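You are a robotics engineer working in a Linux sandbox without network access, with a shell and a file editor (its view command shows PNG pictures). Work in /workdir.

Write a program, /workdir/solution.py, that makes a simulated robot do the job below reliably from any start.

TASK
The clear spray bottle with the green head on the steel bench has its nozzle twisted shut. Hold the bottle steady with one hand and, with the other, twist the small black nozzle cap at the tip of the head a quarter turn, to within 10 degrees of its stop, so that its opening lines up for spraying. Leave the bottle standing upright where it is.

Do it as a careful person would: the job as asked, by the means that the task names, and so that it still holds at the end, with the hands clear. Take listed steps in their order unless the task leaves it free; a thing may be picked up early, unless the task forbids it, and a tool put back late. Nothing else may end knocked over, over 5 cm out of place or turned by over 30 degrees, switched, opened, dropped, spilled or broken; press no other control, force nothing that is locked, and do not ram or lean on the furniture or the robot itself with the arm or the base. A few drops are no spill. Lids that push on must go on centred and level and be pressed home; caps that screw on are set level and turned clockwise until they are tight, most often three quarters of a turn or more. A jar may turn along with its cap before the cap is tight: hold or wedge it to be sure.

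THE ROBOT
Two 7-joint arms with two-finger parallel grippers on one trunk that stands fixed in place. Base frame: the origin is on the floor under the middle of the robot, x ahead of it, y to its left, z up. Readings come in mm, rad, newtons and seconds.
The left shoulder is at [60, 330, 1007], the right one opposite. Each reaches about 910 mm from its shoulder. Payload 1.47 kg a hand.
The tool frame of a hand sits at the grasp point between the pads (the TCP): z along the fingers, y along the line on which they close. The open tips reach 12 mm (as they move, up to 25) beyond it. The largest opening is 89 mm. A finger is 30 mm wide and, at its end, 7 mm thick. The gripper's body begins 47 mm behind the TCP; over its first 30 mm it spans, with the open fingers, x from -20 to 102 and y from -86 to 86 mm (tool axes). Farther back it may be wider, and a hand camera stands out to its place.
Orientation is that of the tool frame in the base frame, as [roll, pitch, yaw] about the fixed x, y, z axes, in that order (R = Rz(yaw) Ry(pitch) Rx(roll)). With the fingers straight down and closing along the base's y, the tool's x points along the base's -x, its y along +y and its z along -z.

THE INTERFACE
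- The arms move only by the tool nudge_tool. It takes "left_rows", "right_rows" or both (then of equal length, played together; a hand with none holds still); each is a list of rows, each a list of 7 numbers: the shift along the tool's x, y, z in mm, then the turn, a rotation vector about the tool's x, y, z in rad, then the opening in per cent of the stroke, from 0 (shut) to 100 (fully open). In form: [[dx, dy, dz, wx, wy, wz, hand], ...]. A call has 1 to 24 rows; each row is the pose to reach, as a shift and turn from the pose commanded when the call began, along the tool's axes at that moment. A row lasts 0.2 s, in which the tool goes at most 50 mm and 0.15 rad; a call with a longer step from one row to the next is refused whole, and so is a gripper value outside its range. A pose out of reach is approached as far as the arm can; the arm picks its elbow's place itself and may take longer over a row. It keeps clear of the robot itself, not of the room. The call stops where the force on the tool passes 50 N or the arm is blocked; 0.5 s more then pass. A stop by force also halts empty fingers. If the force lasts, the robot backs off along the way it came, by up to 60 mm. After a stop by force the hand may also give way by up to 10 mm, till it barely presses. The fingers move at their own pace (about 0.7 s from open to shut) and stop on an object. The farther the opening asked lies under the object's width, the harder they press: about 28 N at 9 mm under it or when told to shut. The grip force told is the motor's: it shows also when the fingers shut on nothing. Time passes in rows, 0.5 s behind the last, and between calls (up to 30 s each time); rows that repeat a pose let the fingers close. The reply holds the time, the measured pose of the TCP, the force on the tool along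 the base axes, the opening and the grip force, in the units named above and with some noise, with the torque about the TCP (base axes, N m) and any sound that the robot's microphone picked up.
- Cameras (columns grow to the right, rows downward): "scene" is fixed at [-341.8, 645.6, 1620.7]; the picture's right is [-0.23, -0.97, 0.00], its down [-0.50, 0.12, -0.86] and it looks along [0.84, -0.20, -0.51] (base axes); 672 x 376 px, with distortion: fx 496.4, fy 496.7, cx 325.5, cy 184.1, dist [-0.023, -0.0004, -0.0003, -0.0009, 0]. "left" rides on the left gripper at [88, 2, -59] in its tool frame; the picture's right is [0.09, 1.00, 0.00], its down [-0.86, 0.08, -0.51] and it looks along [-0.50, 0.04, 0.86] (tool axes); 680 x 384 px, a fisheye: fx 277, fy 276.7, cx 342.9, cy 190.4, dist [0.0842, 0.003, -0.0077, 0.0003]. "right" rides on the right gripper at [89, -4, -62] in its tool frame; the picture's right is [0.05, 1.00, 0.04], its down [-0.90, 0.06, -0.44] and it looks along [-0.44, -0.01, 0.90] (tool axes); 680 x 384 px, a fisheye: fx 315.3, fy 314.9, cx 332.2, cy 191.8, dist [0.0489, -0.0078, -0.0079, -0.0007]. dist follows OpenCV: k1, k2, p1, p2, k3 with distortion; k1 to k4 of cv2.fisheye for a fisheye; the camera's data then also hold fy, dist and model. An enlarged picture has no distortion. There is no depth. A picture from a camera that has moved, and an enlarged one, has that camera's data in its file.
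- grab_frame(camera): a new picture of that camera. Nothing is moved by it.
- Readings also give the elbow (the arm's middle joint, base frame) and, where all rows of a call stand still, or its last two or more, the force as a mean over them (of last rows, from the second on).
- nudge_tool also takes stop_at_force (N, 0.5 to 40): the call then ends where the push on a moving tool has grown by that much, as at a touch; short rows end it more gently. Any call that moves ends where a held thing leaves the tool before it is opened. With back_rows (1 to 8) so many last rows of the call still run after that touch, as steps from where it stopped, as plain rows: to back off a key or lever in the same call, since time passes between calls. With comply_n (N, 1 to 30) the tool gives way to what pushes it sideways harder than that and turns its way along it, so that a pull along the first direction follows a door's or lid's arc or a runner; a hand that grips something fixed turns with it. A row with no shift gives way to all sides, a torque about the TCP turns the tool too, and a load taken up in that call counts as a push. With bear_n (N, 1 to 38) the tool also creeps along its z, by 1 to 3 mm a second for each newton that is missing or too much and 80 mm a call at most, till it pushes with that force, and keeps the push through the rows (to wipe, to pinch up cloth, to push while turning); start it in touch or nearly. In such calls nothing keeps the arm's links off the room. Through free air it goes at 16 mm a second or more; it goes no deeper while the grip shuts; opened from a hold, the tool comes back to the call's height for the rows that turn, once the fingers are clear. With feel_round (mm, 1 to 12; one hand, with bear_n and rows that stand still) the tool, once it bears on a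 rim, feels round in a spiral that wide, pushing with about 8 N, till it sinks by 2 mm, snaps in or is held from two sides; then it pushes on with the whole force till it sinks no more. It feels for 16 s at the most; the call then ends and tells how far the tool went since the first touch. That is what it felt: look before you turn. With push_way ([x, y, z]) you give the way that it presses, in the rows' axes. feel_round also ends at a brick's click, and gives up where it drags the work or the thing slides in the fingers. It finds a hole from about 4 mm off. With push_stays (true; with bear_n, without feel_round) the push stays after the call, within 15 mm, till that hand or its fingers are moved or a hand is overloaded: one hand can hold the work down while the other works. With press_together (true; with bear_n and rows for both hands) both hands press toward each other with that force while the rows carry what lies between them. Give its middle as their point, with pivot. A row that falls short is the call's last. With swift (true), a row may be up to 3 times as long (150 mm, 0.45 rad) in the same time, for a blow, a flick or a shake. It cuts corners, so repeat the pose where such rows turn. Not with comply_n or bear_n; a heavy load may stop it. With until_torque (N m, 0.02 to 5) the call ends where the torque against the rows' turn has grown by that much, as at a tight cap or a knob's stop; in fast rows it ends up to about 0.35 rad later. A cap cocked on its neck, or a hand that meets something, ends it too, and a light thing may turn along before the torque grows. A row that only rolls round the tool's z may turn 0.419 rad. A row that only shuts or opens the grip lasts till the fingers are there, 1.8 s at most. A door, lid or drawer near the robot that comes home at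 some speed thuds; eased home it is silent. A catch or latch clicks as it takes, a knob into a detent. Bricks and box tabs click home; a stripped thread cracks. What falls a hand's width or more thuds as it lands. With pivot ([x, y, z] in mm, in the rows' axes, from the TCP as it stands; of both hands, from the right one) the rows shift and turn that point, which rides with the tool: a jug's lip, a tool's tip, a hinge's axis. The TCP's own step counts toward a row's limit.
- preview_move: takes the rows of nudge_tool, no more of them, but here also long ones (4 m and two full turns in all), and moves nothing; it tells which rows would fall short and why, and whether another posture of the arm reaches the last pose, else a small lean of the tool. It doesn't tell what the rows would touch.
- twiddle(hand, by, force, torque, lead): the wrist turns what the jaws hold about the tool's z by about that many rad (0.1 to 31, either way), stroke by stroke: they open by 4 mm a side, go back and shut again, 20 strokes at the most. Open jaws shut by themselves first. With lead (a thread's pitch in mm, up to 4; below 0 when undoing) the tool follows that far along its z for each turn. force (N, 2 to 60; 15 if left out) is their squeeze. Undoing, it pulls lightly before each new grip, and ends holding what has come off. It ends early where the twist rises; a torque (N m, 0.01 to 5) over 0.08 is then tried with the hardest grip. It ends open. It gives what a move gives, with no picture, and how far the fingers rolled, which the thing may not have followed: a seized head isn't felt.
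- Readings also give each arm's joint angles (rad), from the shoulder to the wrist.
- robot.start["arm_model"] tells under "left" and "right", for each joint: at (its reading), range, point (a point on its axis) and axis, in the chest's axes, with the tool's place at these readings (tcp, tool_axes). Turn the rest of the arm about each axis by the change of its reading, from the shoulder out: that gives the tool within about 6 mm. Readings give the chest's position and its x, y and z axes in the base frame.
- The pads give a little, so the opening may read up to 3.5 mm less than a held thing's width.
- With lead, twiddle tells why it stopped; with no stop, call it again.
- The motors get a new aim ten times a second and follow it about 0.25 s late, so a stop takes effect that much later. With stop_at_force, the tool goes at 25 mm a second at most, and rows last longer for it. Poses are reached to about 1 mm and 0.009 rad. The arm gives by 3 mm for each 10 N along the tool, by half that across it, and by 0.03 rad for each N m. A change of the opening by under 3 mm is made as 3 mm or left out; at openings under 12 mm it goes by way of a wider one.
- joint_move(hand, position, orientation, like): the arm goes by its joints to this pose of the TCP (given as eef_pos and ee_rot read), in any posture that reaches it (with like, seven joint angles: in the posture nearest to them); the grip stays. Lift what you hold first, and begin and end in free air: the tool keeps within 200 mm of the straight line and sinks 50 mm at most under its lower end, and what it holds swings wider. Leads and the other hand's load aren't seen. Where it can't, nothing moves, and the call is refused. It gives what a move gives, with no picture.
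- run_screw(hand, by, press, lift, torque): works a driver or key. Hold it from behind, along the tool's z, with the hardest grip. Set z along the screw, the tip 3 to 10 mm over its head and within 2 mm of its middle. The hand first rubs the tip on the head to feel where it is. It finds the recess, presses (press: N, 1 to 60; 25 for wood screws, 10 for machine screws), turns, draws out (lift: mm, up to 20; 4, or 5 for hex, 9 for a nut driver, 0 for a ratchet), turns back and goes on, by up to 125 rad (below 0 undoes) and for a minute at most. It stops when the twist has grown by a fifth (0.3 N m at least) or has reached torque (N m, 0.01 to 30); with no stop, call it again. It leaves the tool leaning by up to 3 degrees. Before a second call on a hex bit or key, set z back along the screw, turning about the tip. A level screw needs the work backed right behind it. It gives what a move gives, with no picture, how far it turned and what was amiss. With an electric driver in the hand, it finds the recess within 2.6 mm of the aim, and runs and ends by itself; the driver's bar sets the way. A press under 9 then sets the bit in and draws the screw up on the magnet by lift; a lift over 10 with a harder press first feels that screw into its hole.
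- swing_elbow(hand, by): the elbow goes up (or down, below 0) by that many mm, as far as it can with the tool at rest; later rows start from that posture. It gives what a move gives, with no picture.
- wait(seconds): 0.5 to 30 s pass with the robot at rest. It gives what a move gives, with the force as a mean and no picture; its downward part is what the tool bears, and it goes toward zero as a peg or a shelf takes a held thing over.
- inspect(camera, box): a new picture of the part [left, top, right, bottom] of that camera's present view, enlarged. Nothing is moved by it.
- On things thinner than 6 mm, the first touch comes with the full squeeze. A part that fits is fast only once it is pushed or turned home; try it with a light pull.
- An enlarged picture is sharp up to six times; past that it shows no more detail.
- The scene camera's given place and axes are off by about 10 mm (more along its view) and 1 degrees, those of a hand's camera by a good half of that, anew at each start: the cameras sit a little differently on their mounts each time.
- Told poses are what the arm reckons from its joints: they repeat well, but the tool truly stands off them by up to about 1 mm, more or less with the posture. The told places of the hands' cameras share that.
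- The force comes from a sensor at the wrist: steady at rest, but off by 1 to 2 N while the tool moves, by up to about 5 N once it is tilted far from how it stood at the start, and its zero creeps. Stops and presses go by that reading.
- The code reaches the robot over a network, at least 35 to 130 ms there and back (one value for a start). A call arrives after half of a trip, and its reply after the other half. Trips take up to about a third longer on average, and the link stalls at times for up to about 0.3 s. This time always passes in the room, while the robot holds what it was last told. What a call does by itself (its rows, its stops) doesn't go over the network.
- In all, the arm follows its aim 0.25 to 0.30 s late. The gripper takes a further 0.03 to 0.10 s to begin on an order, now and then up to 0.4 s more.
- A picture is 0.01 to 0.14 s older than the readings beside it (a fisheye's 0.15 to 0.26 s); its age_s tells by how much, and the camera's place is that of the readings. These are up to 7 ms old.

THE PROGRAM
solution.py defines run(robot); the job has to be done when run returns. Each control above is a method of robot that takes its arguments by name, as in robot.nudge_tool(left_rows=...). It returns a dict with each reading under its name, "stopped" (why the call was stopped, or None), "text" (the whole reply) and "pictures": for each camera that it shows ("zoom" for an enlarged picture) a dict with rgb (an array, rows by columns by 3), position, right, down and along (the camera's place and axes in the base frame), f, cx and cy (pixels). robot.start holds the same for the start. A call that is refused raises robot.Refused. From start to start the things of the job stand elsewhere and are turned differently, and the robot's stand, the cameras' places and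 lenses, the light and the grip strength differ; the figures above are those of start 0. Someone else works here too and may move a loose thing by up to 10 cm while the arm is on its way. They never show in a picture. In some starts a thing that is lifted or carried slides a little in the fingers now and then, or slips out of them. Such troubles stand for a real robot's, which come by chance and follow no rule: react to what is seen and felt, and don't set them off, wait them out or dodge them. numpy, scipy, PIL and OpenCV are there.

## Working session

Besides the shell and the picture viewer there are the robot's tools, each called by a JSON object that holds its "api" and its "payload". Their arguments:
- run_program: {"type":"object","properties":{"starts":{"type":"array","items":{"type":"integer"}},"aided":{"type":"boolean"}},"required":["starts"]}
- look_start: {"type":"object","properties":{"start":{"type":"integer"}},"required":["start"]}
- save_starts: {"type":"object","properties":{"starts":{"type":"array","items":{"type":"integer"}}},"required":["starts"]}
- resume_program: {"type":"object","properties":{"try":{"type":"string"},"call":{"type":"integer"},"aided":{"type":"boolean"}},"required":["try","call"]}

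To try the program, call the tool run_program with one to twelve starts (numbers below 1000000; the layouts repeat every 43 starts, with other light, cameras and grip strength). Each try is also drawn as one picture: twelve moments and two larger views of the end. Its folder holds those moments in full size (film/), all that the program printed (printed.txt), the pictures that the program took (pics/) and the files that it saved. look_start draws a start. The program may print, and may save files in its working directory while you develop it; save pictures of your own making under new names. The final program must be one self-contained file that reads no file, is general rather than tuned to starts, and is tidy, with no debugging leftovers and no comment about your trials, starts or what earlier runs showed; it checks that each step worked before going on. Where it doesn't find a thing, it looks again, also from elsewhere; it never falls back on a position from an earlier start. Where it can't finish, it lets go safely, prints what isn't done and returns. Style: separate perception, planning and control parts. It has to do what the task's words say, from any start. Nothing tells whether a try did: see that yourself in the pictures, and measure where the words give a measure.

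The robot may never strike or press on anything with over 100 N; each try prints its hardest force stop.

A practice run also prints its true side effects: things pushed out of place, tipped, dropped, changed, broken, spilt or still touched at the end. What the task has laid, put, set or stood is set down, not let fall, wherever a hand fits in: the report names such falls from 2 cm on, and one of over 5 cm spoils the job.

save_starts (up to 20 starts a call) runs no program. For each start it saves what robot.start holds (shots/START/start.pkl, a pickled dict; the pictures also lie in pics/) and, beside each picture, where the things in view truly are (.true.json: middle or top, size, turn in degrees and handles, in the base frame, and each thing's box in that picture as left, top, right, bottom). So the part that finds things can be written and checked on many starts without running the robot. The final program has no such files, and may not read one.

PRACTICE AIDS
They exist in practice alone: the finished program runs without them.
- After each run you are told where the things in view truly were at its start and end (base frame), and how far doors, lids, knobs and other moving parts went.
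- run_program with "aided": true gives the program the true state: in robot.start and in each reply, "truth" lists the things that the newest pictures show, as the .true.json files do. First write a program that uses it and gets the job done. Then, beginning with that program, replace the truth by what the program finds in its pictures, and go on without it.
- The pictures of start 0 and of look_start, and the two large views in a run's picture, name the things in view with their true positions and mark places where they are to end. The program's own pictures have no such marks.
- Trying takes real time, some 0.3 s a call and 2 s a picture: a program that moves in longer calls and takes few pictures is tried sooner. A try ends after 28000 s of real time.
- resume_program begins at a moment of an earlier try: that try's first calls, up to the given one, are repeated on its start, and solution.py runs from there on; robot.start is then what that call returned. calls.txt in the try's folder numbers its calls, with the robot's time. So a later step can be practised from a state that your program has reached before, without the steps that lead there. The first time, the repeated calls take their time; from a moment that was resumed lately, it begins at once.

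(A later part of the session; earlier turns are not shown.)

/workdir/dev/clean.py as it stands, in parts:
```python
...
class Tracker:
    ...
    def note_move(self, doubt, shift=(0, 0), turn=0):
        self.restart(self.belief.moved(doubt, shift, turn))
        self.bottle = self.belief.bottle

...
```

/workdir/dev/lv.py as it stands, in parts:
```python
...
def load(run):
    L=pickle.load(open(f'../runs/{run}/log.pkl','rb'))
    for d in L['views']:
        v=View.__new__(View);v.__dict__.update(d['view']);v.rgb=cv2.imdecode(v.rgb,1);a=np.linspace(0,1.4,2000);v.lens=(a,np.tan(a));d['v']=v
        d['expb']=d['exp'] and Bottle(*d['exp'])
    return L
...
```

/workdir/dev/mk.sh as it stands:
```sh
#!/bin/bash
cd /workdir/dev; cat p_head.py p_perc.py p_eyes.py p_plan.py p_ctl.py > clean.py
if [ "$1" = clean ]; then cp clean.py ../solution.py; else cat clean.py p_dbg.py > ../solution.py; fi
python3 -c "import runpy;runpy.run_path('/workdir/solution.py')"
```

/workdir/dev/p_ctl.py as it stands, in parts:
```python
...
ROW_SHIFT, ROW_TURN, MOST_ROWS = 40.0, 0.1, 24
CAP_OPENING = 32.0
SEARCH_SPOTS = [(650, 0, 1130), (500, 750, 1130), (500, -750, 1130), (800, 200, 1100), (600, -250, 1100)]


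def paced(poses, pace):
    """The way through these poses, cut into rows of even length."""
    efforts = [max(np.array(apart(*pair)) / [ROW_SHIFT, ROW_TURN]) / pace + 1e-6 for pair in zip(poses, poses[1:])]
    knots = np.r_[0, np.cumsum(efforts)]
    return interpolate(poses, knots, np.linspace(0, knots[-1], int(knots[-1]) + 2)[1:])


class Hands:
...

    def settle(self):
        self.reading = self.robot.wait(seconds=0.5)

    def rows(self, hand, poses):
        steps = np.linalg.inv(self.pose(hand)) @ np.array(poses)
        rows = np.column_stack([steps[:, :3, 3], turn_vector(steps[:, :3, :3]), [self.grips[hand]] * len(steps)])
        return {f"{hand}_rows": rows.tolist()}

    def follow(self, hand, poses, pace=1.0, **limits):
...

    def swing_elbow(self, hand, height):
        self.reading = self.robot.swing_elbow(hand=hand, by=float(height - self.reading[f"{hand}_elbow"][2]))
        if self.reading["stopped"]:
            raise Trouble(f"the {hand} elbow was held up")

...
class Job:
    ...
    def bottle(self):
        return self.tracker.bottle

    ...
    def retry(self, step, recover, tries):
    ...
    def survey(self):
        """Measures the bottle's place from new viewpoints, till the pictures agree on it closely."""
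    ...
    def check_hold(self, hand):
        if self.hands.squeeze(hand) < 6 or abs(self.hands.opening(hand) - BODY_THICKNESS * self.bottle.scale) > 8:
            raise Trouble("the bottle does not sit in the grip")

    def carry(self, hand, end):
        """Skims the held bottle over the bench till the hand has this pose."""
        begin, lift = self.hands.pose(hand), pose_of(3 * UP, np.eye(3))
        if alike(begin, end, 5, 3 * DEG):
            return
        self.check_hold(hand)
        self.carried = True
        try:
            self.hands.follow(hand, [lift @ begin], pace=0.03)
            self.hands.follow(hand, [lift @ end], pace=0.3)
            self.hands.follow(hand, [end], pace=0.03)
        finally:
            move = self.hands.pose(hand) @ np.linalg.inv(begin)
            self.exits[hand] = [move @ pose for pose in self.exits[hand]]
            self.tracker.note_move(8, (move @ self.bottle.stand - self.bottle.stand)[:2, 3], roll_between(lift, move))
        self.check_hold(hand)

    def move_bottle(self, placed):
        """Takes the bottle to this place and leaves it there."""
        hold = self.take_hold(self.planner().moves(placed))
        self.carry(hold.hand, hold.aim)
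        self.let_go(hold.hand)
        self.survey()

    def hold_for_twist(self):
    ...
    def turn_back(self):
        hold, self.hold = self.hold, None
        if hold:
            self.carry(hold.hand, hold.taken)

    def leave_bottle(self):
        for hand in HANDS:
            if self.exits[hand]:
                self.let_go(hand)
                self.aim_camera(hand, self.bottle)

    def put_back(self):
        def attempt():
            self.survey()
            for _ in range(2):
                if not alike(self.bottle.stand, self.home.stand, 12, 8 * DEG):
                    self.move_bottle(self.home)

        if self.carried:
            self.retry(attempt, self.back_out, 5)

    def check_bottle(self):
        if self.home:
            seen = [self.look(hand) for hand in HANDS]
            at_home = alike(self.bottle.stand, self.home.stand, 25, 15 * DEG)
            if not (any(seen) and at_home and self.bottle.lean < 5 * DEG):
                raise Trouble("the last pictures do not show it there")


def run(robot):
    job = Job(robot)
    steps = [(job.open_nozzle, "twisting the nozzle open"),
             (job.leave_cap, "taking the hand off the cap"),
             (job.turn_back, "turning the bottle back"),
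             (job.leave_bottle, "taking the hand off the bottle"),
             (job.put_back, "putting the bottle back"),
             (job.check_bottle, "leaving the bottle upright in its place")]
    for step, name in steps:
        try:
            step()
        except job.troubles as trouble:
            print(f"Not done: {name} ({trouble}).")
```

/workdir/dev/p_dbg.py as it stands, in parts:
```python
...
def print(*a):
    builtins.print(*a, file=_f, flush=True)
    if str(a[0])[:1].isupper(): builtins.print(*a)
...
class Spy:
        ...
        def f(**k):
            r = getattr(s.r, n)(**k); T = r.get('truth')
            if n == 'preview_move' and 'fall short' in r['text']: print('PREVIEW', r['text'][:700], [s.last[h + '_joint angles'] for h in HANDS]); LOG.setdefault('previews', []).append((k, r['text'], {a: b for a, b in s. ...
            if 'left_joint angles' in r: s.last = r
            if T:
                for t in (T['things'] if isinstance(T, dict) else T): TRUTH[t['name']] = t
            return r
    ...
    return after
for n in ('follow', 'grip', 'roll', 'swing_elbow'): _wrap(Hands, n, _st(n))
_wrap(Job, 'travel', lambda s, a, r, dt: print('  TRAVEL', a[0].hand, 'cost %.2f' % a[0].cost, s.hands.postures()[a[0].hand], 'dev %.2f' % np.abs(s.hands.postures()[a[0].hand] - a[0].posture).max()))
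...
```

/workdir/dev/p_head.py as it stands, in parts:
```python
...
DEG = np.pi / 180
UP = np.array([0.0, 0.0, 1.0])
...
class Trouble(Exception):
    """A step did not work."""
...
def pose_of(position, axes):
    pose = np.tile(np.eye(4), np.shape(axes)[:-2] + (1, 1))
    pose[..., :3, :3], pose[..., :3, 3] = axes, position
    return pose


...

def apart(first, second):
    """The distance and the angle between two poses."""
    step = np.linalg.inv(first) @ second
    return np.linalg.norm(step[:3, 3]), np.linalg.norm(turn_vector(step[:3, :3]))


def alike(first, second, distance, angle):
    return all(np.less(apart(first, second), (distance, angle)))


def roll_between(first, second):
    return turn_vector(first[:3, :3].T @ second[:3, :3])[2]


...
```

```bash
cd /workdir/dev; cat p_perc.py p_eyes.py
```

```text
# ---------------------------------------------------------------------------------------------
# Perception
# ---------------------------------------------------------------------------------------------

NOZZLE_HEIGHT = 270.0
CAP_WIDTH = 15.2
BODY_THICKNESS = 40.0
HEAD_FRONT = 43.2
GREEN, BLACK = 1, 2


@dataclass
class Bottle:
    """The head's pose (x along the nozzle, origin on the bottle's axis) and the bottle's relative size."""
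    head: np.ndarray
    scale: float

    def point(self, x, y, z):
        """The place of a point of the model."""
        return self.head[:3, 3] + self.head[:3, :3] @ [x, y, z] * self.scale

    @property
    def foot(self):
        return self.head[:3, 3] - NOZZLE_HEIGHT * self.scale * UP

    @property
    def heading(self):
        return np.arctan2(self.head[1, 0], self.head[0, 0])

    @property
    def stand(self):
        """The bottle's pose on the floor plan."""
        return pose_of(self.head[:3, 3] * [1, 1, 0], rotation(self.heading * UP))

    @property
    def lean(self):
        return np.arccos(min(1.0, self.head[2, 2]))

    def distances(self, points):
        """How far the points are from the bottle's axis."""
        return cdist(points, np.linspace(self.foot, self.head[:3, 3], 12)).min(1)

    def shifted(self, shift, turn):
        return replace(self, head=pose_of(self.head[:3, 3] + shift, rotation(turn * UP) @ self.head[:3, :3]))


class Prism:
    """A side profile (x, z; anticlockwise), drawn out along y and padded by a rounding radius."""

    def __init__(self, profile, half_width, rounding):
        self.rounding = rounding
        ring = np.insert(np.array(profile, float), 1, 0.0, axis=1)
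        across = np.array([0.0, 1.0, 0.0])
        self.sides = np.array([ring - half_width * across, ring + half_width * across])
        normals = np.cross(across, unit(np.roll(ring, -1, axis=0) - ring))
        edges = []
        for i, normal in enumerate(normals):
            for side, outward in zip(self.sides, (-across, across)):
                edges.append((side[i], side[(i + 1) % len(ring)], normal, outward))
            if np.cross(normals[i - 1], normal)[1] < 0:
                edges.append((*self.sides[:, i], normal, normals[i - 1]))
        samples = []
        for a, b, *faces in edges:
            count = max(1, round(np.linalg.norm(b - a) / 2.5))
            samples += [(a + (b - a) * (k + 0.5) / count, unit(b - a), *faces) for k in range(count)]
        self.samples = np.array(samples)

    def rim(self, eye):
        """The outline as seen from eye: points, their edges' ways, the ways out, how squarely their faces show."""
        points, ways, first, second = self.samples.transpose(1, 0, 2)
        sight = unit(points - eye)
        facing = -np.sum([first * sight, second * sight], 2)
        seen = (facing.prod(0) < 0) & (np.abs((ways * sight).sum(1)) < 0.97)
        outward = unit(np.cross(sight, ways))
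        sign = np.sign((outward * (first + second)).sum(1))[:, None]
        return points[seen], (sign * ways)[seen], (sign * outward)[seen], facing.max(0)[seen]

    def draw(self, mask, project, pixels_per_mm, value):
        near, far = (np.round(16 * project(side)).astype(np.int32) for side in self.sides)
        walls = [np.array([near[i - 1], near[i], far[i], far[i - 1]]) for i in range(len(near))]
        faces = [near, far] + walls
        for face in faces:
            cv2.fillPoly(mask, [face], value, shift=4)
        thickness = max(1, int(2 * self.rounding * pixels_per_mm))
        cv2.polylines(mask, faces, True, value, thickness, shift=4)


SHROUD = Prism([(41.4, 5.8), (-6.3, 5.7), (-22.8, -3.1), (-29.7, -12.6), (-11.3, -15.4), (-9.9, -25.8),
                (10.2, -25.6), (22.5, -14.7), (41.4, -7.3)], 8.8, 1.75)
CAP = Prism([(54.6, 5.9), (44.8, 5.9), (44.8, -5.9), (54.6, -5.9)], 5.9, 1.6)
TRIGGER = Prism([(32, -15), (23, -19), (26, -21), (29, -32), (39, -50), (41, -49), (34, -28)], 5.0, 1.0)
COLLAR = Prism([(10, -32), (-10, -32), (-10, -48), (10, -48)], 10.0, 4.0)


class View:
    """A picture with its camera's geometry."""

    def __init__(self, camera, picture):
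        self.camera = camera
        self.rgb = np.ascontiguousarray(picture["rgb"], np.uint8)
        self.eye = np.array(picture["position"], float)
        self.axes = np.column_stack([picture[name] for name in ("right", "down", "along")])
        self.focal = np.array([picture["f"], picture.get("fy", picture["f"])])
        self.centre = np.array([picture["cx"], picture["cy"]])
        angles = np.linspace(0, 1.4, 2000)
        if picture.get("model") == "fisheye":
            radii = angles * np.polyval([*picture["dist"][::-1], 1], angles ** 2)
        else:
            radii = np.tan(angles)
        self.lens = angles, radii

    def repeats(self, other):
        return np.linalg.norm(self.eye - other.eye) < 10 and np.abs(self.axes - other.axes).max() < 0.1

    def project(self, points):
        local = (points - self.eye) @ self.axes
        aside = np.linalg.norm(local[..., :2], axis=-1, keepdims=True) + 1e-9
        radius = np.interp(np.arctan2(aside, local[..., 2:]), *self.lens)
        return self.centre + self.focal * radius * local[..., :2] / aside

    def rays(self, pixels):
        flat = (pixels - self.centre) / self.focal
        radius = np.linalg.norm(flat, axis=-1, keepdims=True) + 1e-9
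        angle = np.interp(radius, *self.lens[::-1])
        return np.concatenate([np.sin(angle) * flat / radius, np.cos(angle)], -1) @ self.axes.T


def greenness(rgb):
    """How much each pixel has of the head's blue-green, nearly whatever the light on it."""
    red, green, blue = np.moveaxis(rgb.astype(np.float32), -1, 0)
    lead = np.minimum(np.minimum(green - red, 3 * (green - blue) + 0.5 * (green - red)), 3 * (blue - red))
    return lead / np.sqrt(green + red + 20)


def green_patches(rgb, threshold, least):
    """Masks of the blue-green patches of at least so many pixels, the largest first."""
    mask = (cv2.GaussianBlur(greenness(rgb), (0, 0), 0.8) > threshold).astype(np.uint8)
    _, labels, stats, _ = cv2.connectedComponentsWithStats(mask)
    areas = stats[1:, cv2.CC_STAT_AREA]
    return [labels == i + 1 for i in np.argsort(-areas) if areas[i] >= least]


def centroid(mask):
    moments = cv2.moments(mask.astype(np.uint8), True)
    return np.array([moments["m10"], moments["m01"]]) / max(moments["m00"], 1)


def head_axes(fit):
    """The head's axes for a fit [x, y, z, heading, lean about x, lean about y]."""
    return rotation([fit[4], fit[5], 0]) @ rotation(fit[3] * UP)


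def render(view, fit, shrink=1, dark_on_top=False):
    """The head as the view would show it, in GREEN and BLACK on a ground of 0."""
    axes = head_axes(fit)
    eye = (view.eye - fit[:3]) @ axes
    mask = np.zeros(view.rgb[::shrink, ::shrink].shape[:2], np.uint8)
    in_front = [(COLLAR, eye[2] < -28), (TRIGGER, eye[0] > 2 * eye[2] + 60), (CAP, eye[0] > 43)]
    layers = [(part, BLACK) for part, ahead in in_front if not ahead] + [(SHROUD, GREEN)]
    layers += [(part, BLACK) for part, ahead in in_front if ahead or dark_on_top]
    for part, value in layers:
        part.draw(mask, lambda points: view.project(points @ axes.T + fit[:3]) / shrink,
                  view.focal[0] / np.linalg.norm(eye) / shrink, value)
    return mask


def rough_fits(view, shrink=3):
    """Poses of the head whose green part covers one of the picture's green patches, the best first."""
    small = cv2.blur(view.rgb, (shrink, shrink))[::shrink, ::shrink]
    patches = []
    for threshold in (3.0, 4.5, 1.8):
        for patch in green_patches(small, threshold, 120)[:2]:
            if all((patch & known).sum() < 0.9 * (patch | known).sum() for known in patches):
                patches.append(patch)
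    found = []
    for patch in patches:
        way, scored = view.rays(centroid(patch) * shrink), []
        place = view.eye + way * view.focal[0] / shrink * np.sqrt(1800 / patch.sum())
        for heading in np.arange(-10, 360, 10) * DEG:
            green = render(view, np.r_[place, heading, 0, 0], shrink) == GREEN
            if not green.any():
                break
            distance = np.linalg.norm(place - view.eye) * np.sqrt(green.sum() / patch.sum())
            aim = unit(place - view.eye) + way - view.rays(centroid(green) * shrink)
            place = view.eye + unit(aim) * max(distance, 90)
            fit = np.r_[place, heading, 0, 0]
            green = render(view, fit, shrink) == GREEN
            scored.append(((green & patch).sum() / (green | patch).sum(), fit))
        scored = scored[1:]
        found += [item for i, item in enumerate(scored)
                  if item[0] >= max(0.65, scored[i - 1][0], scored[(i + 1) % len(scored)][0])]
    return [fit for _, fit in sorted(found, key=lambda item: -item[0])[:4]]


@dataclass
class Outline:
    """Rays that graze the head, each with the rounded edge of the model that it grazes."""
    view: View
    rays: np.ndarray
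    points: np.ndarray
    ways: np.ndarray
    radii: np.ndarray
    expected: int

    def misses(self, fit, scale=1.0, mount=np.zeros(6)):
        """How far each ray passes outside its edge, if the camera is off by mount (shift, turn)."""
        axes = head_axes(fit)
        eye = (self.view.eye + self.view.axes @ mount[:3] - fit[:3]) @ axes / scale
        rays = self.rays @ rotation(self.view.axes @ mount[3:]).T @ axes
        return ((eye - self.points) * unit(np.cross(rays, self.ways))).sum(1) - self.radii


def trace_outline(view, fit, reach):
    """Finds the colour steps that lie within reach of the outline that the fit predicts."""
    axes = head_axes(fit)
    eye = (view.eye - fit[:3]) @ axes
    drawn = render(view, fit, dark_on_top=True)
    colours = np.sqrt(cv2.GaussianBlur(view.rgb.astype(np.float32), (0, 0), 1.0))
    steps = np.arange(-reach, reach + 0.01, 0.1)
    found, expected = [], 0

    def pixels_of(points):
        return view.project(points @ axes.T + fit[:3]).astype(np.float32)

    for part in (SHROUD, CAP):
        points, ways, outward, facing = part.rim(eye)
        beyond = pixels_of(points + (part.rounding + 1.5) * outward)[None]
        free = cv2.remap(drawn, beyond, None, cv2.INTER_NEAREST, borderValue=BLACK)[0] == 0
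        if not free.any():
            continue
        points, ways, outward = points[free], ways[free], outward[free]
        lines = pixels_of(points[:, None] + (part.rounding + steps)[:, None] * outward[:, None])
        profiles = cv2.remap(colours, lines, None, cv2.INTER_LINEAR, borderMode=cv2.BORDER_REPLICATE)
        slopes = np.linalg.norm(gaussian_filter1d(profiles, 2.5, axis=1, order=1), axis=2)
        if part is SHROUD:
            # The green ends at the outline, except on faces seen so flat that they mirror the room.
            fading = -gaussian_filter1d(greenness(profiles ** 2), 2.5, axis=1, order=1)
            slopes = np.maximum(fading, slopes * (facing[free, None] < 0.35))
        best = np.argmax(slopes * (1 - 0.5 * (steps / reach) ** 2), axis=1)
        index = np.flatnonzero(slopes[np.arange(len(best)), best] > 0.13)
        found.append((view.rays(lines[index, best[index]]), points[index], ways[index],
                      np.full(len(index), part.rounding)))
        expected += len(points)
    if sum(len(rays) for rays, *_ in found) < 20:
        return None
    return Outline(view, *(np.concatenate(column) for column in zip(*found)), expected)


def refine_fit(view, fit):
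    """Draws a rough fit onto the picture's edges; gives the share of the outline met, the fit, the outline."""
    for reach in (6.0, 4.0, 2.5, 1.5):
        outline = trace_outline(view, fit, reach) if np.linalg.norm(fit[:3] - view.eye) > 80 else None
        if outline is None:
            return 0.0, fit, None
        fit = least_squares(lambda x: np.r_[outline.misses(x), x[4:] / (2 * DEG)], fit, loss="soft_l1",
                            f_scale=reach / 8, x_scale=[1, 1, 1, DEG, DEG, DEG], max_nfev=15).x
    return (np.abs(outline.misses(fit)) < 0.6).sum() / outline.expected, fit, outline


@dataclass
class Sighting:
    """The head in one picture: the share of the outline met, the fit for a bottle of the model's size, the outline."""
    share: float
    fit: np.ndarray
    outline: Outline

    def place(self, scale):
        eye = self.outline.view.eye
        return eye + (self.fit[:3] - eye) * scale


def find_head(view, expected):
    """The sighting of the head in an enlarged picture, or None. A fit that points the expected way is preferred."""
    def merit(sighting):
        return sighting.share + 0.1 * (expected is not None and abs(wrapped(sighting.fit[3] - expected.heading)) < 0.15)

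    fits = rough_fits(view)
    if expected is not None:
        fits.append(np.r_[view.eye + (expected.head[:3, 3] - view.eye) / expected.scale, expected.heading, 0, 0])
    sightings = (Sighting(*refine_fit(view, fit)) for fit in fits)
    upright = (sighting for sighting in sightings if np.linalg.norm(sighting.fit[4:]) < 8 * DEG)
    return max((sighting for sighting in upright if merit(sighting) > 0.78), key=merit, default=None)


@dataclass
class Belief:
    """The head's fit, the bottle's relative size and each camera's offset on its mount, with their covariance."""
    values: np.ndarray
    covariance: np.ndarray

    @classmethod
    def blank(cls):
        mount = np.array([4, 4, 7, 0.6 * DEG, 0.6 * DEG, 0.6 * DEG])
        doubts = np.r_[3000, 3000, 3000, 10, 1, 1, 0.06, mount, mount, 2 * mount]
        return cls(np.r_[np.zeros(6), 1.03, np.zeros(18)], np.diag(doubts ** 2))

    @property
    def bottle(self):
        return Bottle(pose_of(self.values[:3], head_axes(self.values)), self.values[6])

    @property
    def doubt(self):
        return np.sqrt(np.trace(self.covariance[:3, :3]))

    def moved(self, doubt, shift=(0, 0), turn=0):
        """The belief once the bottle has moved on the bench, by amounts known to about doubt mm and degrees."""
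        change, doubts = np.zeros((2, len(self.values)))
        change[:4], doubts[:6] = [*shift[:2], 0, turn], [doubt, doubt, 1.5, doubt * DEG, 1, 1]
        return Belief(self.values + change, self.covariance + np.diag(doubts ** 2))

    def given(self, sightings):
        """The belief that suits both this one and the sightings best, and the misfit left."""
        kept = [np.abs(sighting.outline.misses(sighting.fit)) < 0.8 for sighting in sightings]
        weights = np.linalg.inv(np.linalg.cholesky(self.covariance))

        def misses(x, sighting, keep):
            view = sighting.outline.view
            found = sighting.outline.misses(x[:6], x[6], x[7:].reshape(-1, 6)[CAMERAS.index(view.camera)])[keep]
            noise = 0.4 + np.linalg.norm(sighting.fit[:3] - view.eye) / 1500
            # Blur swells a whole outline, and neighbouring rays err alike.
            return (found - 0.7 * found.mean()) / noise * np.sqrt(12 / len(found))

        def residuals(x):
            return np.concatenate([*(misses(x, *pair) for pair in zip(sightings, kept)),
                                   x[4:6] / DEG, weights @ (x - self.values)])

        guess = np.r_[sightings[-1].place(self.values[6]), sightings[-1].fit[3:], self.values[6:]]
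        guess[3] = self.values[3] + wrapped(guess[3] - self.values[3])
        best = least_squares(residuals, guess, x_scale="jac")
        return Belief(best.x, np.linalg.inv(best.jac.T @ best.jac)), 2 * best.cost


class Tracker:
    """Joins the sightings made since the bottle last moved with what was believed before them."""
    MISFIT_PER_SIGHTING = 30

    def __init__(self):
        self.bottle = None
        self.restart(Belief.blank())

    def restart(self, belief):
        self.earlier, self.belief, self.sightings, self.misfit = belief, belief, [], 0.0

    def note_move(self, doubt, shift=(0, 0), turn=0):
        self.restart(self.belief.moved(doubt, shift, turn))
        self.bottle = self.belief.bottle

    def join(self, sighting):
        """Takes the sighting in if it agrees with the others, and tells whether it does."""
        belief, misfit = self.earlier.given(self.sightings + [sighting])
        if misfit > self.misfit + self.MISFIT_PER_SIGHTING:
            return False
        if not any(sighting.outline.view.repeats(other.outline.view) for other in self.sightings):
            self.sightings.append(sighting)
            self.belief, self.bottle, self.misfit = belief, belief.bottle, misfit
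        return True

    def follow(self, sighting):
        """As join; but if a clear sighting disagrees, the bottle has moved, or was mistaken altogether."""
        if sighting.share < 0.87:
            return self.bottle is not None and self.join(sighting)
        if self.join(sighting):
            return True
        for belief in (self.belief.moved(100), Belief.blank()):
            if belief.given([sighting])[1] < self.MISFIT_PER_SIGHTING:
                self.restart(belief)
                return self.join(sighting)
        return False


def likely_spots(frame, expected):
    """Places in a whole picture that may show the head, as (pixel, radius), the likeliest first."""
    spots = []
    for threshold in (3.0, 1.8):
        for patch in green_patches(frame.rgb, threshold, 15):
            pixel, radius = centroid(patch), 1.9 * np.sqrt(patch.sum())
            compact = max(cv2.boundingRect(patch.astype(np.uint8))[2:]) < 1.4 * radius < 300
            if compact and all(np.linalg.norm(pixel - known) > 0.4 * size for known, size in spots):
                spots.append((pixel, radius))
    if expected is None:
        return spots[:5]
    middle = expected.point(12, 0, -12)
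    pixel, radius = frame.project(middle), 75 * frame.focal[0] / np.linalg.norm(middle - frame.eye)
    offsets = [np.linalg.norm(spot[0] - pixel) / radius for spot in spots]
    nearby = [spots[i] for i in np.argsort(offsets) if 0.2 < offsets[i] < 2.2]
    in_view = np.all((pixel > 0) & (pixel < frame.rgb.shape[1::-1]))
    return [(pixel, radius)] * int(in_view) + nearby[:2]


class Eyes:
    def __init__(self, robot):
        self.robot = robot
        self.mounts = {}
        for hand in HANDS:
            view = View(hand, robot.start["pictures"][hand])
            self.mounts[hand] = np.linalg.inv(tool_pose(robot.start, hand)) @ pose_of(view.eye, view.axes)

    def frame(self, camera):
        return View(camera, self.robot.grab_frame(camera=camera)["pictures"][camera])

    def enlarge(self, frame, pixel, radius):
        size = np.array(frame.rgb.shape[1::-1])
        radius = int(np.clip(radius, 14, size[1] / 2 - 1))
        middle = np.clip(pixel, radius, size - radius - 1).astype(int)
        box = np.r_[middle - radius, middle + radius].tolist()
        return View(frame.camera, self.robot.inspect(camera=frame.camera, box=box)["pictures"]["zoom"])

    def sight(self, camera, expected=None):
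        """Looks for the head where it is expected, then at the green spots in the picture."""
        frame = self.frame(camera)
        for pixel, radius in likely_spots(frame, expected):
            sighting = find_head(self.enlarge(frame, pixel, radius), expected)
            if sighting:
                return sighting
        return None


class BareBench:
    """A plan of the bench round the bottle. Bare is what some picture shows joined to the foot by no edge."""
    CELL, REACH, FOOT = 4, 560, 70

    def __init__(self, frames, bottle):
        steps = np.arange(-self.REACH, self.REACH + 1, self.CELL)
        self.cells = np.stack(np.meshgrid(steps, steps, [0]), -1)[:, :, 0]
        foot = np.linalg.norm(self.cells, axis=2) < self.FOOT * bottle.scale
        self.bare = foot.copy()
        for frame in frames:
            shades = np.log(cv2.GaussianBlur(frame.rgb.astype(np.float32), (0, 0), 1.2) + 20)
            edges = cv2.morphologyEx(shades, cv2.MORPH_GRADIENT, np.ones((5, 5))).max(2)
            pixels = frame.project(bottle.foot + self.cells).astype(np.float32)
            plain = cv2.remap(edges, pixels, None, cv2.INTER_LINEAR, borderValue=1) < 0.13
            _, regions = cv2.connectedComponents(cv2.morphologyEx(np.uint8(plain), cv2.MORPH_OPEN, np.ones((7, 7))))
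            self.bare |= np.isin(regions, regions[foot]) & (regions > 0)

    def is_clear(self, shift):
        """Whether the bottle stays on bare bench all along this shift."""
        way = np.linspace(0 * shift, shift, 20)
        return cdist(way, self.cells[~self.bare]).min() > 55
```

```bash
cd /workdir/runs/023_start129; python3 - <<'E'
import os,re
from PIL import Image
fs=sorted([f for f in os.listdir('pics') if f.endswith('png') and 'zoom' not in f], key=lambda f:int(f.split('_')[0]))
sel=[f for f in fs if 100<=int(f.split('_')[0])<=200]
print(sel)
ims=[Image.open('pics/'+f).convert('RGB') for f in sel[:12]]
W=Image.new('RGB',(680*3,384*4))
for i,im in enumerate(ims): W.paste(im,(680*(i%3),384*(i//3)))
W.save('/workdir/v/a129.png')
E
```

```text
['101_left.png', '107_right.png', '109_left.png', '110_scene.png', '116_right.png', '118_left.png', '119_scene.png', '149_left.png', '159_right.png', '179_left.png', '185_right.png', '189_scene.png']
```

View /workdir/v/a129.png

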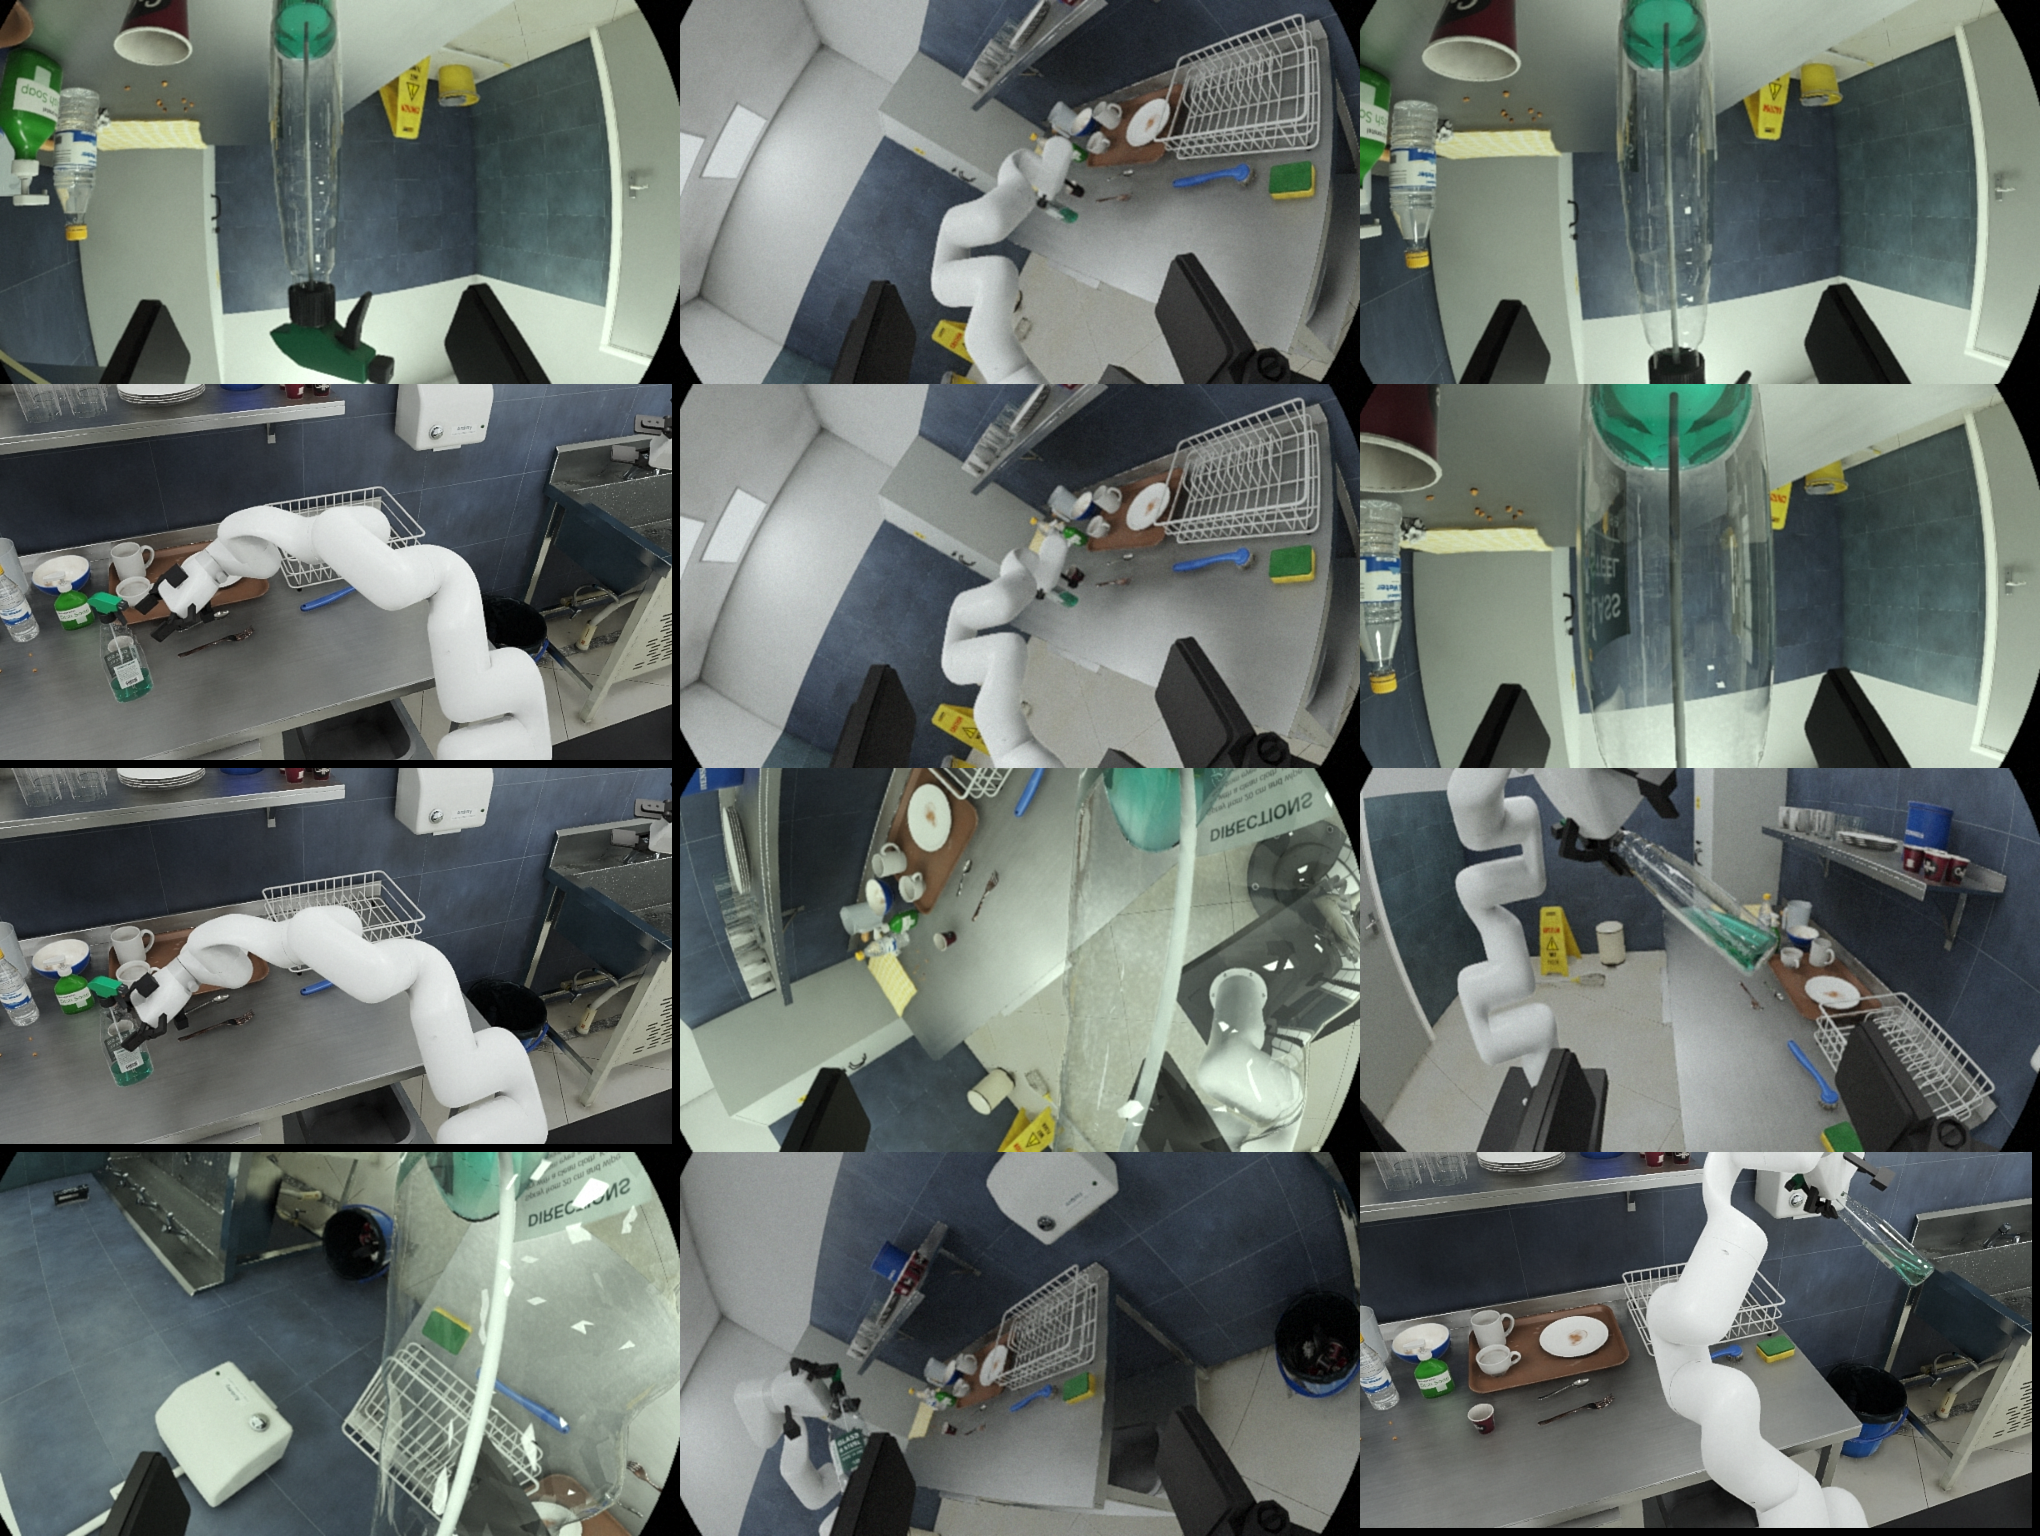

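```bash
cd /workdir; cat > solution.py <<'E'
def run(robot):
    r = robot.wait(seconds=0.5)
    print({k: r[k] for k in ('left_eef_pos','left_ee_rot','left_contact_force','left_wrist_torque','left_opening','left_gripper_force')})
    for c in ('scene', 'right', 'left'):
        r = robot.grab_frame(camera=c)
        T = r.get('truth')
        print(c, [t for t in (T['things'] if isinstance(T, dict) else T) if 'spray' in t['name']])
E
```

```text
(no output)
```

{"api": "resume_program", "payload": {"try": "023_start129", "call": 115, "aided": true}}

```text
start 129: the program ran to its end; ended at 94 s after 4 calls; force stops 0; side effects: spray was pushed out of place; spray is still touched; spray was moved or tipped; picture: runs/024_start129/film.png
truly, at the start (base frame, mm): spray bottle middle [525.0, 857.0, 939.0], turned 106.0 degrees; spray nozzle middle [493.0, 819.0, 1089.0], turned to 0.0 degrees (shut 0.0, open 90.0)
truly, at the end (base frame, mm): spray bottle middle [452.0, 596.0, 943.0], turned 104.0 degrees; spray nozzle middle [413.0, 528.0, 1080.0], turned to 0.0 degrees (shut 0.0, open 90.0); spray trigger middle [425.0, 547.0, 1056.0], turned to -0.0 degrees (shut 0.0, open 20.0); spray head middle [444.0, 565.0, 1068.0], turned 104.0 degrees; used fork middle [617.0, 666.0, 830.0], turned -83.0 degrees; used teaspoon middle [703.0, 685.0, 826.0], turned -81.0 degrees; used paper cup middle [630.0, 875.0, 846.0], turned -55.0 degrees; steel bench drawer middle [553.0, 799.0, 682.0], slid to 0.0 (shut 0.0, open 585.0); dish brush middle [684.0, 317.0, 838.0], turned -85.0 degrees
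truly, parts that move: spray nozzle turns from 0 (shut) to 90 (open) degrees: 0 at the start, 0 to 0 on the way, 0 at the end; spray trigger turns from 0 (shut) to 20 (open) degrees: -0 at the start, -0 to -0 on the way, -0 at the end; pump bottle of dish soap pump slides from 0 (shut) to 13 (open) mm: -0 at the start, -0 to -0 on the way, -0 at the end; steel bench drawer slides from 0 (shut) to 585 (open) mm: 0 at the start, 0 to 0 on the way, 0 at the end
{'left_eef_pos': [457.0, 574.4, 966.0], 'left_ee_rot': [-3.093, 1.084, -1.248], 'left_contact_force': [2.3, 0.7, 7.7], 'left_wrist_torque': [0.22, -0.36, -0.05], 'left_opening': 41.2, 'left_gripper_force': 19.1}
scene [{'name': 'spray bottle', 'centre': [452.0, 596.0, 943.0], 'size': [82.0, 45.0, 239.0], 'yaw': 104.0, 'tilt': 13, 'foot_top_z': [816.0, 1070.0]}, {'name': 'spray nozzle', 'centre': [413.0, 528.0, 1080.0], 'handles': [[412.0, 528.0, 1080.0]], 'moves': 'turns', 'axis': [0.68, 0.71, 0.19], 'pivot': [413.0, 529.0, 1080.0], 'now': 0.0, 'shut_open': [0.0, 90.0]}, {'name': 'spray trigger', 'centre': [425.0, 547.0, 1056.0], 'handles': [[422.0, 545.0, 1046.0]], 'moves': 'turns', 'axis': [0.73, -0.67, -0.12], 'pivot': [427.0, 545.0, 1075.0], 'now': -0.0, 'shut_open': [0.0, 20.0]}, {'name': 'spray head', 'centre': [444.0, 565.0, 1068.0], 'size': [59.0, 74.0, 57.0], 'yaw': 104.0, 'tilt': 13, 'foot_top_z': [1031.0, 1105.0]}]
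right [{'name': 'spray bottle', 'centre': [452.0, 596.0, 943.0], 'size': [82.0, 45.0, 239.0], 'yaw': 104.0, 'tilt': 13, 'foot_top_z': [816.0, 1070.0]}, {'name': 'spray nozzle', 'centre': [413.0, 528.0, 1080.0], 'handles': [[412.0, 528.0, 1080.0]], 'moves': 'turns', 'axis': [0.68, 0.71, 0.19], 'pivot': [413.0, 529.0, 1080.0], 'now': 0.0, 'shut_open': [0.0, 90.0]}, {'name': 'spray trigger', 'centre': [425.0, 547.0, 1056.0], 'handles': [[422.0, 545.0, 1046.0]], 'moves': 'turns', 'axis': [0.73, -0.67, -0.12], 'pivot': [427.0, 545.0, 1075.0], 'now': -0.0, 'shut_open': [0.0, 20.0]}, {'name': 'spray head', 'centre': [444.0, 565.0, 1068.0], 'size': [59.0, 74.0, 57.0], 'yaw': 104.0, 'tilt': 13, 'foot_top_z': [1031.0, 1105.0]}]
left [{'name': 'spray bottle', 'centre': [452.0, 596.0, 943.0], 'size': [82.0, 45.0, 239.0], 'yaw': 104.0, 'tilt': 13, 'foot_top_z': [816.0, 1070.0]}, {'name': 'spray nozzle', 'centre': [413.0, 528.0, 1080.0], 'handles': [[412.0, 528.0, 1080.0]], 'moves': 'turns', 'axis': [0.68, 0.71, 0.19], 'pivot': [413.0, 529.0, 1080.0], 'now': 0.0, 'shut_open': [0.0, 90.0]}, {'name': 'spray trigger', 'centre': [425.0, 547.0, 1056.0], 'handles': [[422.0, 545.0, 1046.0]], 'moves': 'turns', 'axis': [0.73, -0.67, -0.12], 'pivot': [427.0, 545.0, 1075.0], 'now': -0.0, 'shut_open': [0.0, 20.0]}, {'name': 'spray head', 'centre': [444.0, 565.0, 1068.0], 'size': [59.0, 74.0, 57.0], 'yaw': 104.0, 'tilt': 13, 'foot_top_z': [1031.0, 1105.0]}]
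```

{"api": "resume_program", "payload": {"try": "023_start129", "call": 119, "aided": true}}

```text
start 129: the program ran to its end; ended at 99 s after 4 calls; force stops 0; side effects: spray was pushed out of place; spray is still touched; spray was moved or tipped; picture: runs/025_start129/film.png
truly, at the start (base frame, mm): spray bottle middle [525.0, 857.0, 939.0], turned 106.0 degrees; spray nozzle middle [493.0, 819.0, 1089.0], turned to 0.0 degrees (shut 0.0, open 90.0)
truly, at the end (base frame, mm): spray bottle middle [420.0, 494.0, 941.0], turned 101.0 degrees; spray nozzle middle [387.0, 394.0, 1059.0], turned to 0.0 degrees (shut 0.0, open 90.0); spray trigger middle [398.0, 418.0, 1039.0], turned to -0.0 degrees (shut 0.0, open 20.0); spray head middle [418.0, 432.0, 1054.0], turned 101.0 degrees; used fork middle [617.0, 666.0, 830.0], turned -83.0 degrees; dish brush middle [684.0, 317.0, 838.0], turned -85.0 degrees; used teaspoon middle [703.0, 685.0, 826.0], turned -81.0 degrees; steel bench drawer middle [553.0, 799.0, 682.0], slid to 0.0 (shut 0.0, open 585.0)
truly, parts that move: spray nozzle turns from 0 (shut) to 90 (open) degrees: 0 at the start, 0 to 0 on the way, 0 at the end; spray trigger turns from 0 (shut) to 20 (open) degrees: -0 at the start, -0 to -0 on the way, -0 at the end; steel bench drawer slides from 0 (shut) to 585 (open) mm: 0 at the start, 0 to 0 on the way, 0 at the end
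{'left_eef_pos': [425.6, 471.9, 960.5], 'left_ee_rot': [3.126, 1.084, -1.297], 'left_contact_force': [-1.1, -0.9, 2.8], 'left_wrist_torque': [0.06, 0.12, 0.02], 'left_opening': 41.6, 'left_gripper_force': 19.1}
scene [{'name': 'spray bottle', 'centre': [420.0, 494.0, 941.0], 'size': [82.0, 45.0, 239.0], 'yaw': 101.0, 'tilt': 27, 'foot_top_z': [814.0, 1067.0]}, {'name': 'spray nozzle', 'centre': [387.0, 394.0, 1059.0], 'handles': [[386.0, 394.0, 1059.0]], 'moves': 'turns', 'axis': [0.72, 0.62, 0.31], 'pivot': [387.0, 395.0, 1059.0], 'now': 0.0, 'shut_open': [0.0, 90.0]}, {'name': 'spray trigger', 'centre': [398.0, 418.0, 1039.0], 'handles': [[395.0, 419.0, 1029.0]], 'moves': 'turns', 'axis': [0.7, -0.63, -0.34], 'pivot': [401.0, 412.0, 1057.0], 'now': -0.0, 'shut_open': [0.0, 20.0]}, {'name': 'spray head', 'centre': [418.0, 432.0, 1054.0], 'size': [59.0, 74.0, 57.0], 'yaw': 101.0, 'tilt': 27, 'foot_top_z': [1013.0, 1096.0]}]
right [{'name': 'spray bottle', 'centre': [420.0, 494.0, 941.0], 'size': [82.0, 45.0, 239.0], 'yaw': 101.0, 'tilt': 27, 'foot_top_z': [814.0, 1067.0]}, {'name': 'spray nozzle', 'centre': [387.0, 394.0, 1059.0], 'handles': [[386.0, 394.0, 1059.0]], 'moves': 'turns', 'axis': [0.72, 0.62, 0.31], 'pivot': [387.0, 395.0, 1059.0], 'now': 0.0, 'shut_open': [0.0, 90.0]}, {'name': 'spray trigger', 'centre': [398.0, 418.0, 1039.0], 'handles': [[395.0, 419.0, 1029.0]], 'moves': 'turns', 'axis': [0.7, -0.63, -0.34], 'pivot': [401.0, 412.0, 1057.0], 'now': -0.0, 'shut_open': [0.0, 20.0]}, {'name': 'spray head', 'centre': [418.0, 432.0, 1054.0], 'size': [59.0, 74.0, 57.0], 'yaw': 101.0, 'tilt': 27, 'foot_top_z': [1013.0, 1096.0]}]
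left [{'name': 'spray bottle', 'centre': [420.0, 494.0, 941.0], 'size': [82.0, 45.0, 239.0], 'yaw': 101.0, 'tilt': 27, 'foot_top_z': [814.0, 1067.0]}, {'name': 'spray nozzle', 'centre': [387.0, 394.0, 1059.0], 'handles': [[386.0, 394.0, 1059.0]], 'moves': 'turns', 'axis': [0.72, 0.62, 0.31], 'pivot': [387.0, 395.0, 1059.0], 'now': 0.0, 'shut_open': [0.0, 90.0]}, {'name': 'spray trigger', 'centre': [398.0, 418.0, 1039.0], 'handles': [[395.0, 419.0, 1029.0]], 'moves': 'turns', 'axis': [0.7, -0.63, -0.34], 'pivot': [401.0, 412.0, 1057.0], 'now': -0.0, 'shut_open': [0.0, 20.0]}, {'name': 'spray head', 'centre': [418.0, 432.0, 1054.0], 'size': [59.0, 74.0, 57.0], 'yaw': 101.0, 'tilt': 27, 'foot_top_z': [1013.0, 1096.0]}]
```

```bash
cd /workdir/dev; cp p_ctl.py p_ctl_v23.py; python3 - <<'E'
s=open('p_ctl.py').read()
s=s.replace('''CAP_OPENING = 32.0
''','''CAP_OPENING = 32.0
CARRY_LIFT = 16.0
''')
s=s.replace('''    def settle(self):
''','''    def load(self, hand):
        return -self.reading[f"{hand}_contact_force"][2]

    def settle(self):
''')
s=s.replace('''    def swing_elbow(self, hand, height):
''','''    def lower(self, hand, height):
        """Sinks to this height, or till what the hand holds stands on something."""
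        begin = self.pose(hand)
        poses = paced([begin, raised(begin, height - begin[2, 3])], pace=0.03)
        self.reading = self.robot.nudge_tool(**self.rows(hand, poses), stop_at_force=3.5)

    def swing_elbow(self, hand, height):
''')
old=s[s.index('    def carry(self'):s.index('    def move_bottle')]
new='''    def carry(self, hand, end):
        """Carries the held bottle just clear of the bench and sets it down: in this pose, or where it drags."""
        begin = self.hands.pose(hand)
        if alike(begin, end, 5, 3 * DEG):
            return
        self.check_hold(hand)
        self.carried = True
        try:
            self.hands.follow(hand, [raised(begin, CARRY_LIFT)], pace=0.1)
            hanging = self.hands.load(hand)
            for pose in paced([begin, end], pace=0.5):
                self.hands.follow(hand, [raised(pose, CARRY_LIFT)], pace=0.3)
                self.check_hold(hand)
                if self.hands.load(hand) < hanging - 2.5:
                    raise Trouble("the bottle drags on the bench")
        finally:
            self.hands.lower(hand, begin[2, 3])
            move = self.hands.pose(hand) @ np.linalg.inv(begin)
            self.exits[hand] = [move @ pose for pose in self.exits[hand]]
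            before, after = self.bottle.stand, move @ self.bottle.stand
            self.tracker.note_move(8, (after - before)[:2, 3], roll_between(before, after))
        self.check_hold(hand)

'''
s=s.replace(old,new)
old=s[s.index('    def put_back(self'):s.index('    def check_bottle')]
new='''    def put_back(self):
        def attempt():
            self.turn_back()
            self.leave_bottle()
            self.survey()
            for _ in range(2):
                if not alike(self.bottle.stand, self.home.stand, 12, 8 * DEG):
                    self.move_bottle(self.home)

        if self.carried:
            self.retry(attempt, self.hands.settle, 6)

'''
s=s.replace(old,new)
s=s.replace('''             (job.turn_back, "turning the bottle back"),
             (job.leave_bottle, "taking the hand off the bottle"),
             (job.put_back, "putting the bottle back"),
''','''             (job.put_back, "putting the bottle back"),
             (job.leave_bottle, "taking the hand off the bottle"),
''')
open('p_ctl.py','w').write(s)
s=open('p_head.py').read()
s=s.replace('''def apart(first, second):''','''def raised(pose, height):
    return pose_of(pose[:3, 3] + height * UP, pose[:3, :3])


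def apart(first, second):''')
open('p_head.py','w').write(s)
s=open('p_dbg.py').read()
s=s.replace("('follow', 'grip', 'roll', 'swing_elbow')","('follow', 'grip', 'roll', 'swing_elbow', 'lower')")
open('p_dbg.py','w').write(s)
E
./mk.sh; cat p_fake.py
```

```text
# FAKE: makes the program believe, for a while, that the bottle stands elsewhere
_hft = Job.hold_for_twist; _look = Job.look; FAKE = {}
def hold_for_twist(self):
    if not FAKE:
        rng = np.random.default_rng(int(self.bottle.foot[0] * 100))
        r = self.planner().holds()[0]; d = unit(r.course[2][:3, 2] * [1, 1, 0])
        shift = -rotation(rng.uniform(-70, 70) * DEG * UP) @ d * rng.uniform(40, 100)
        self.tracker.note_move(1, shift[:2], rng.uniform(-10, 10) * DEG)
        FAKE.update(until=rng.choice([250, 160, 100, 30]), hand=None)
        print('FAKE', shift, FAKE)
    return _hft(self)
def look(self, camera, anywhere=False):
    if FAKE and FAKE['until']:
        if min(self.bottle.distances([self.hands.pose(h)[:3, 3] for h in HANDS])) > FAKE['until']: return True
        FAKE['until'] = 0
    return _look(self, camera, anywhere)
Job.hold_for_twist = hold_for_twist; Job.look = look
```

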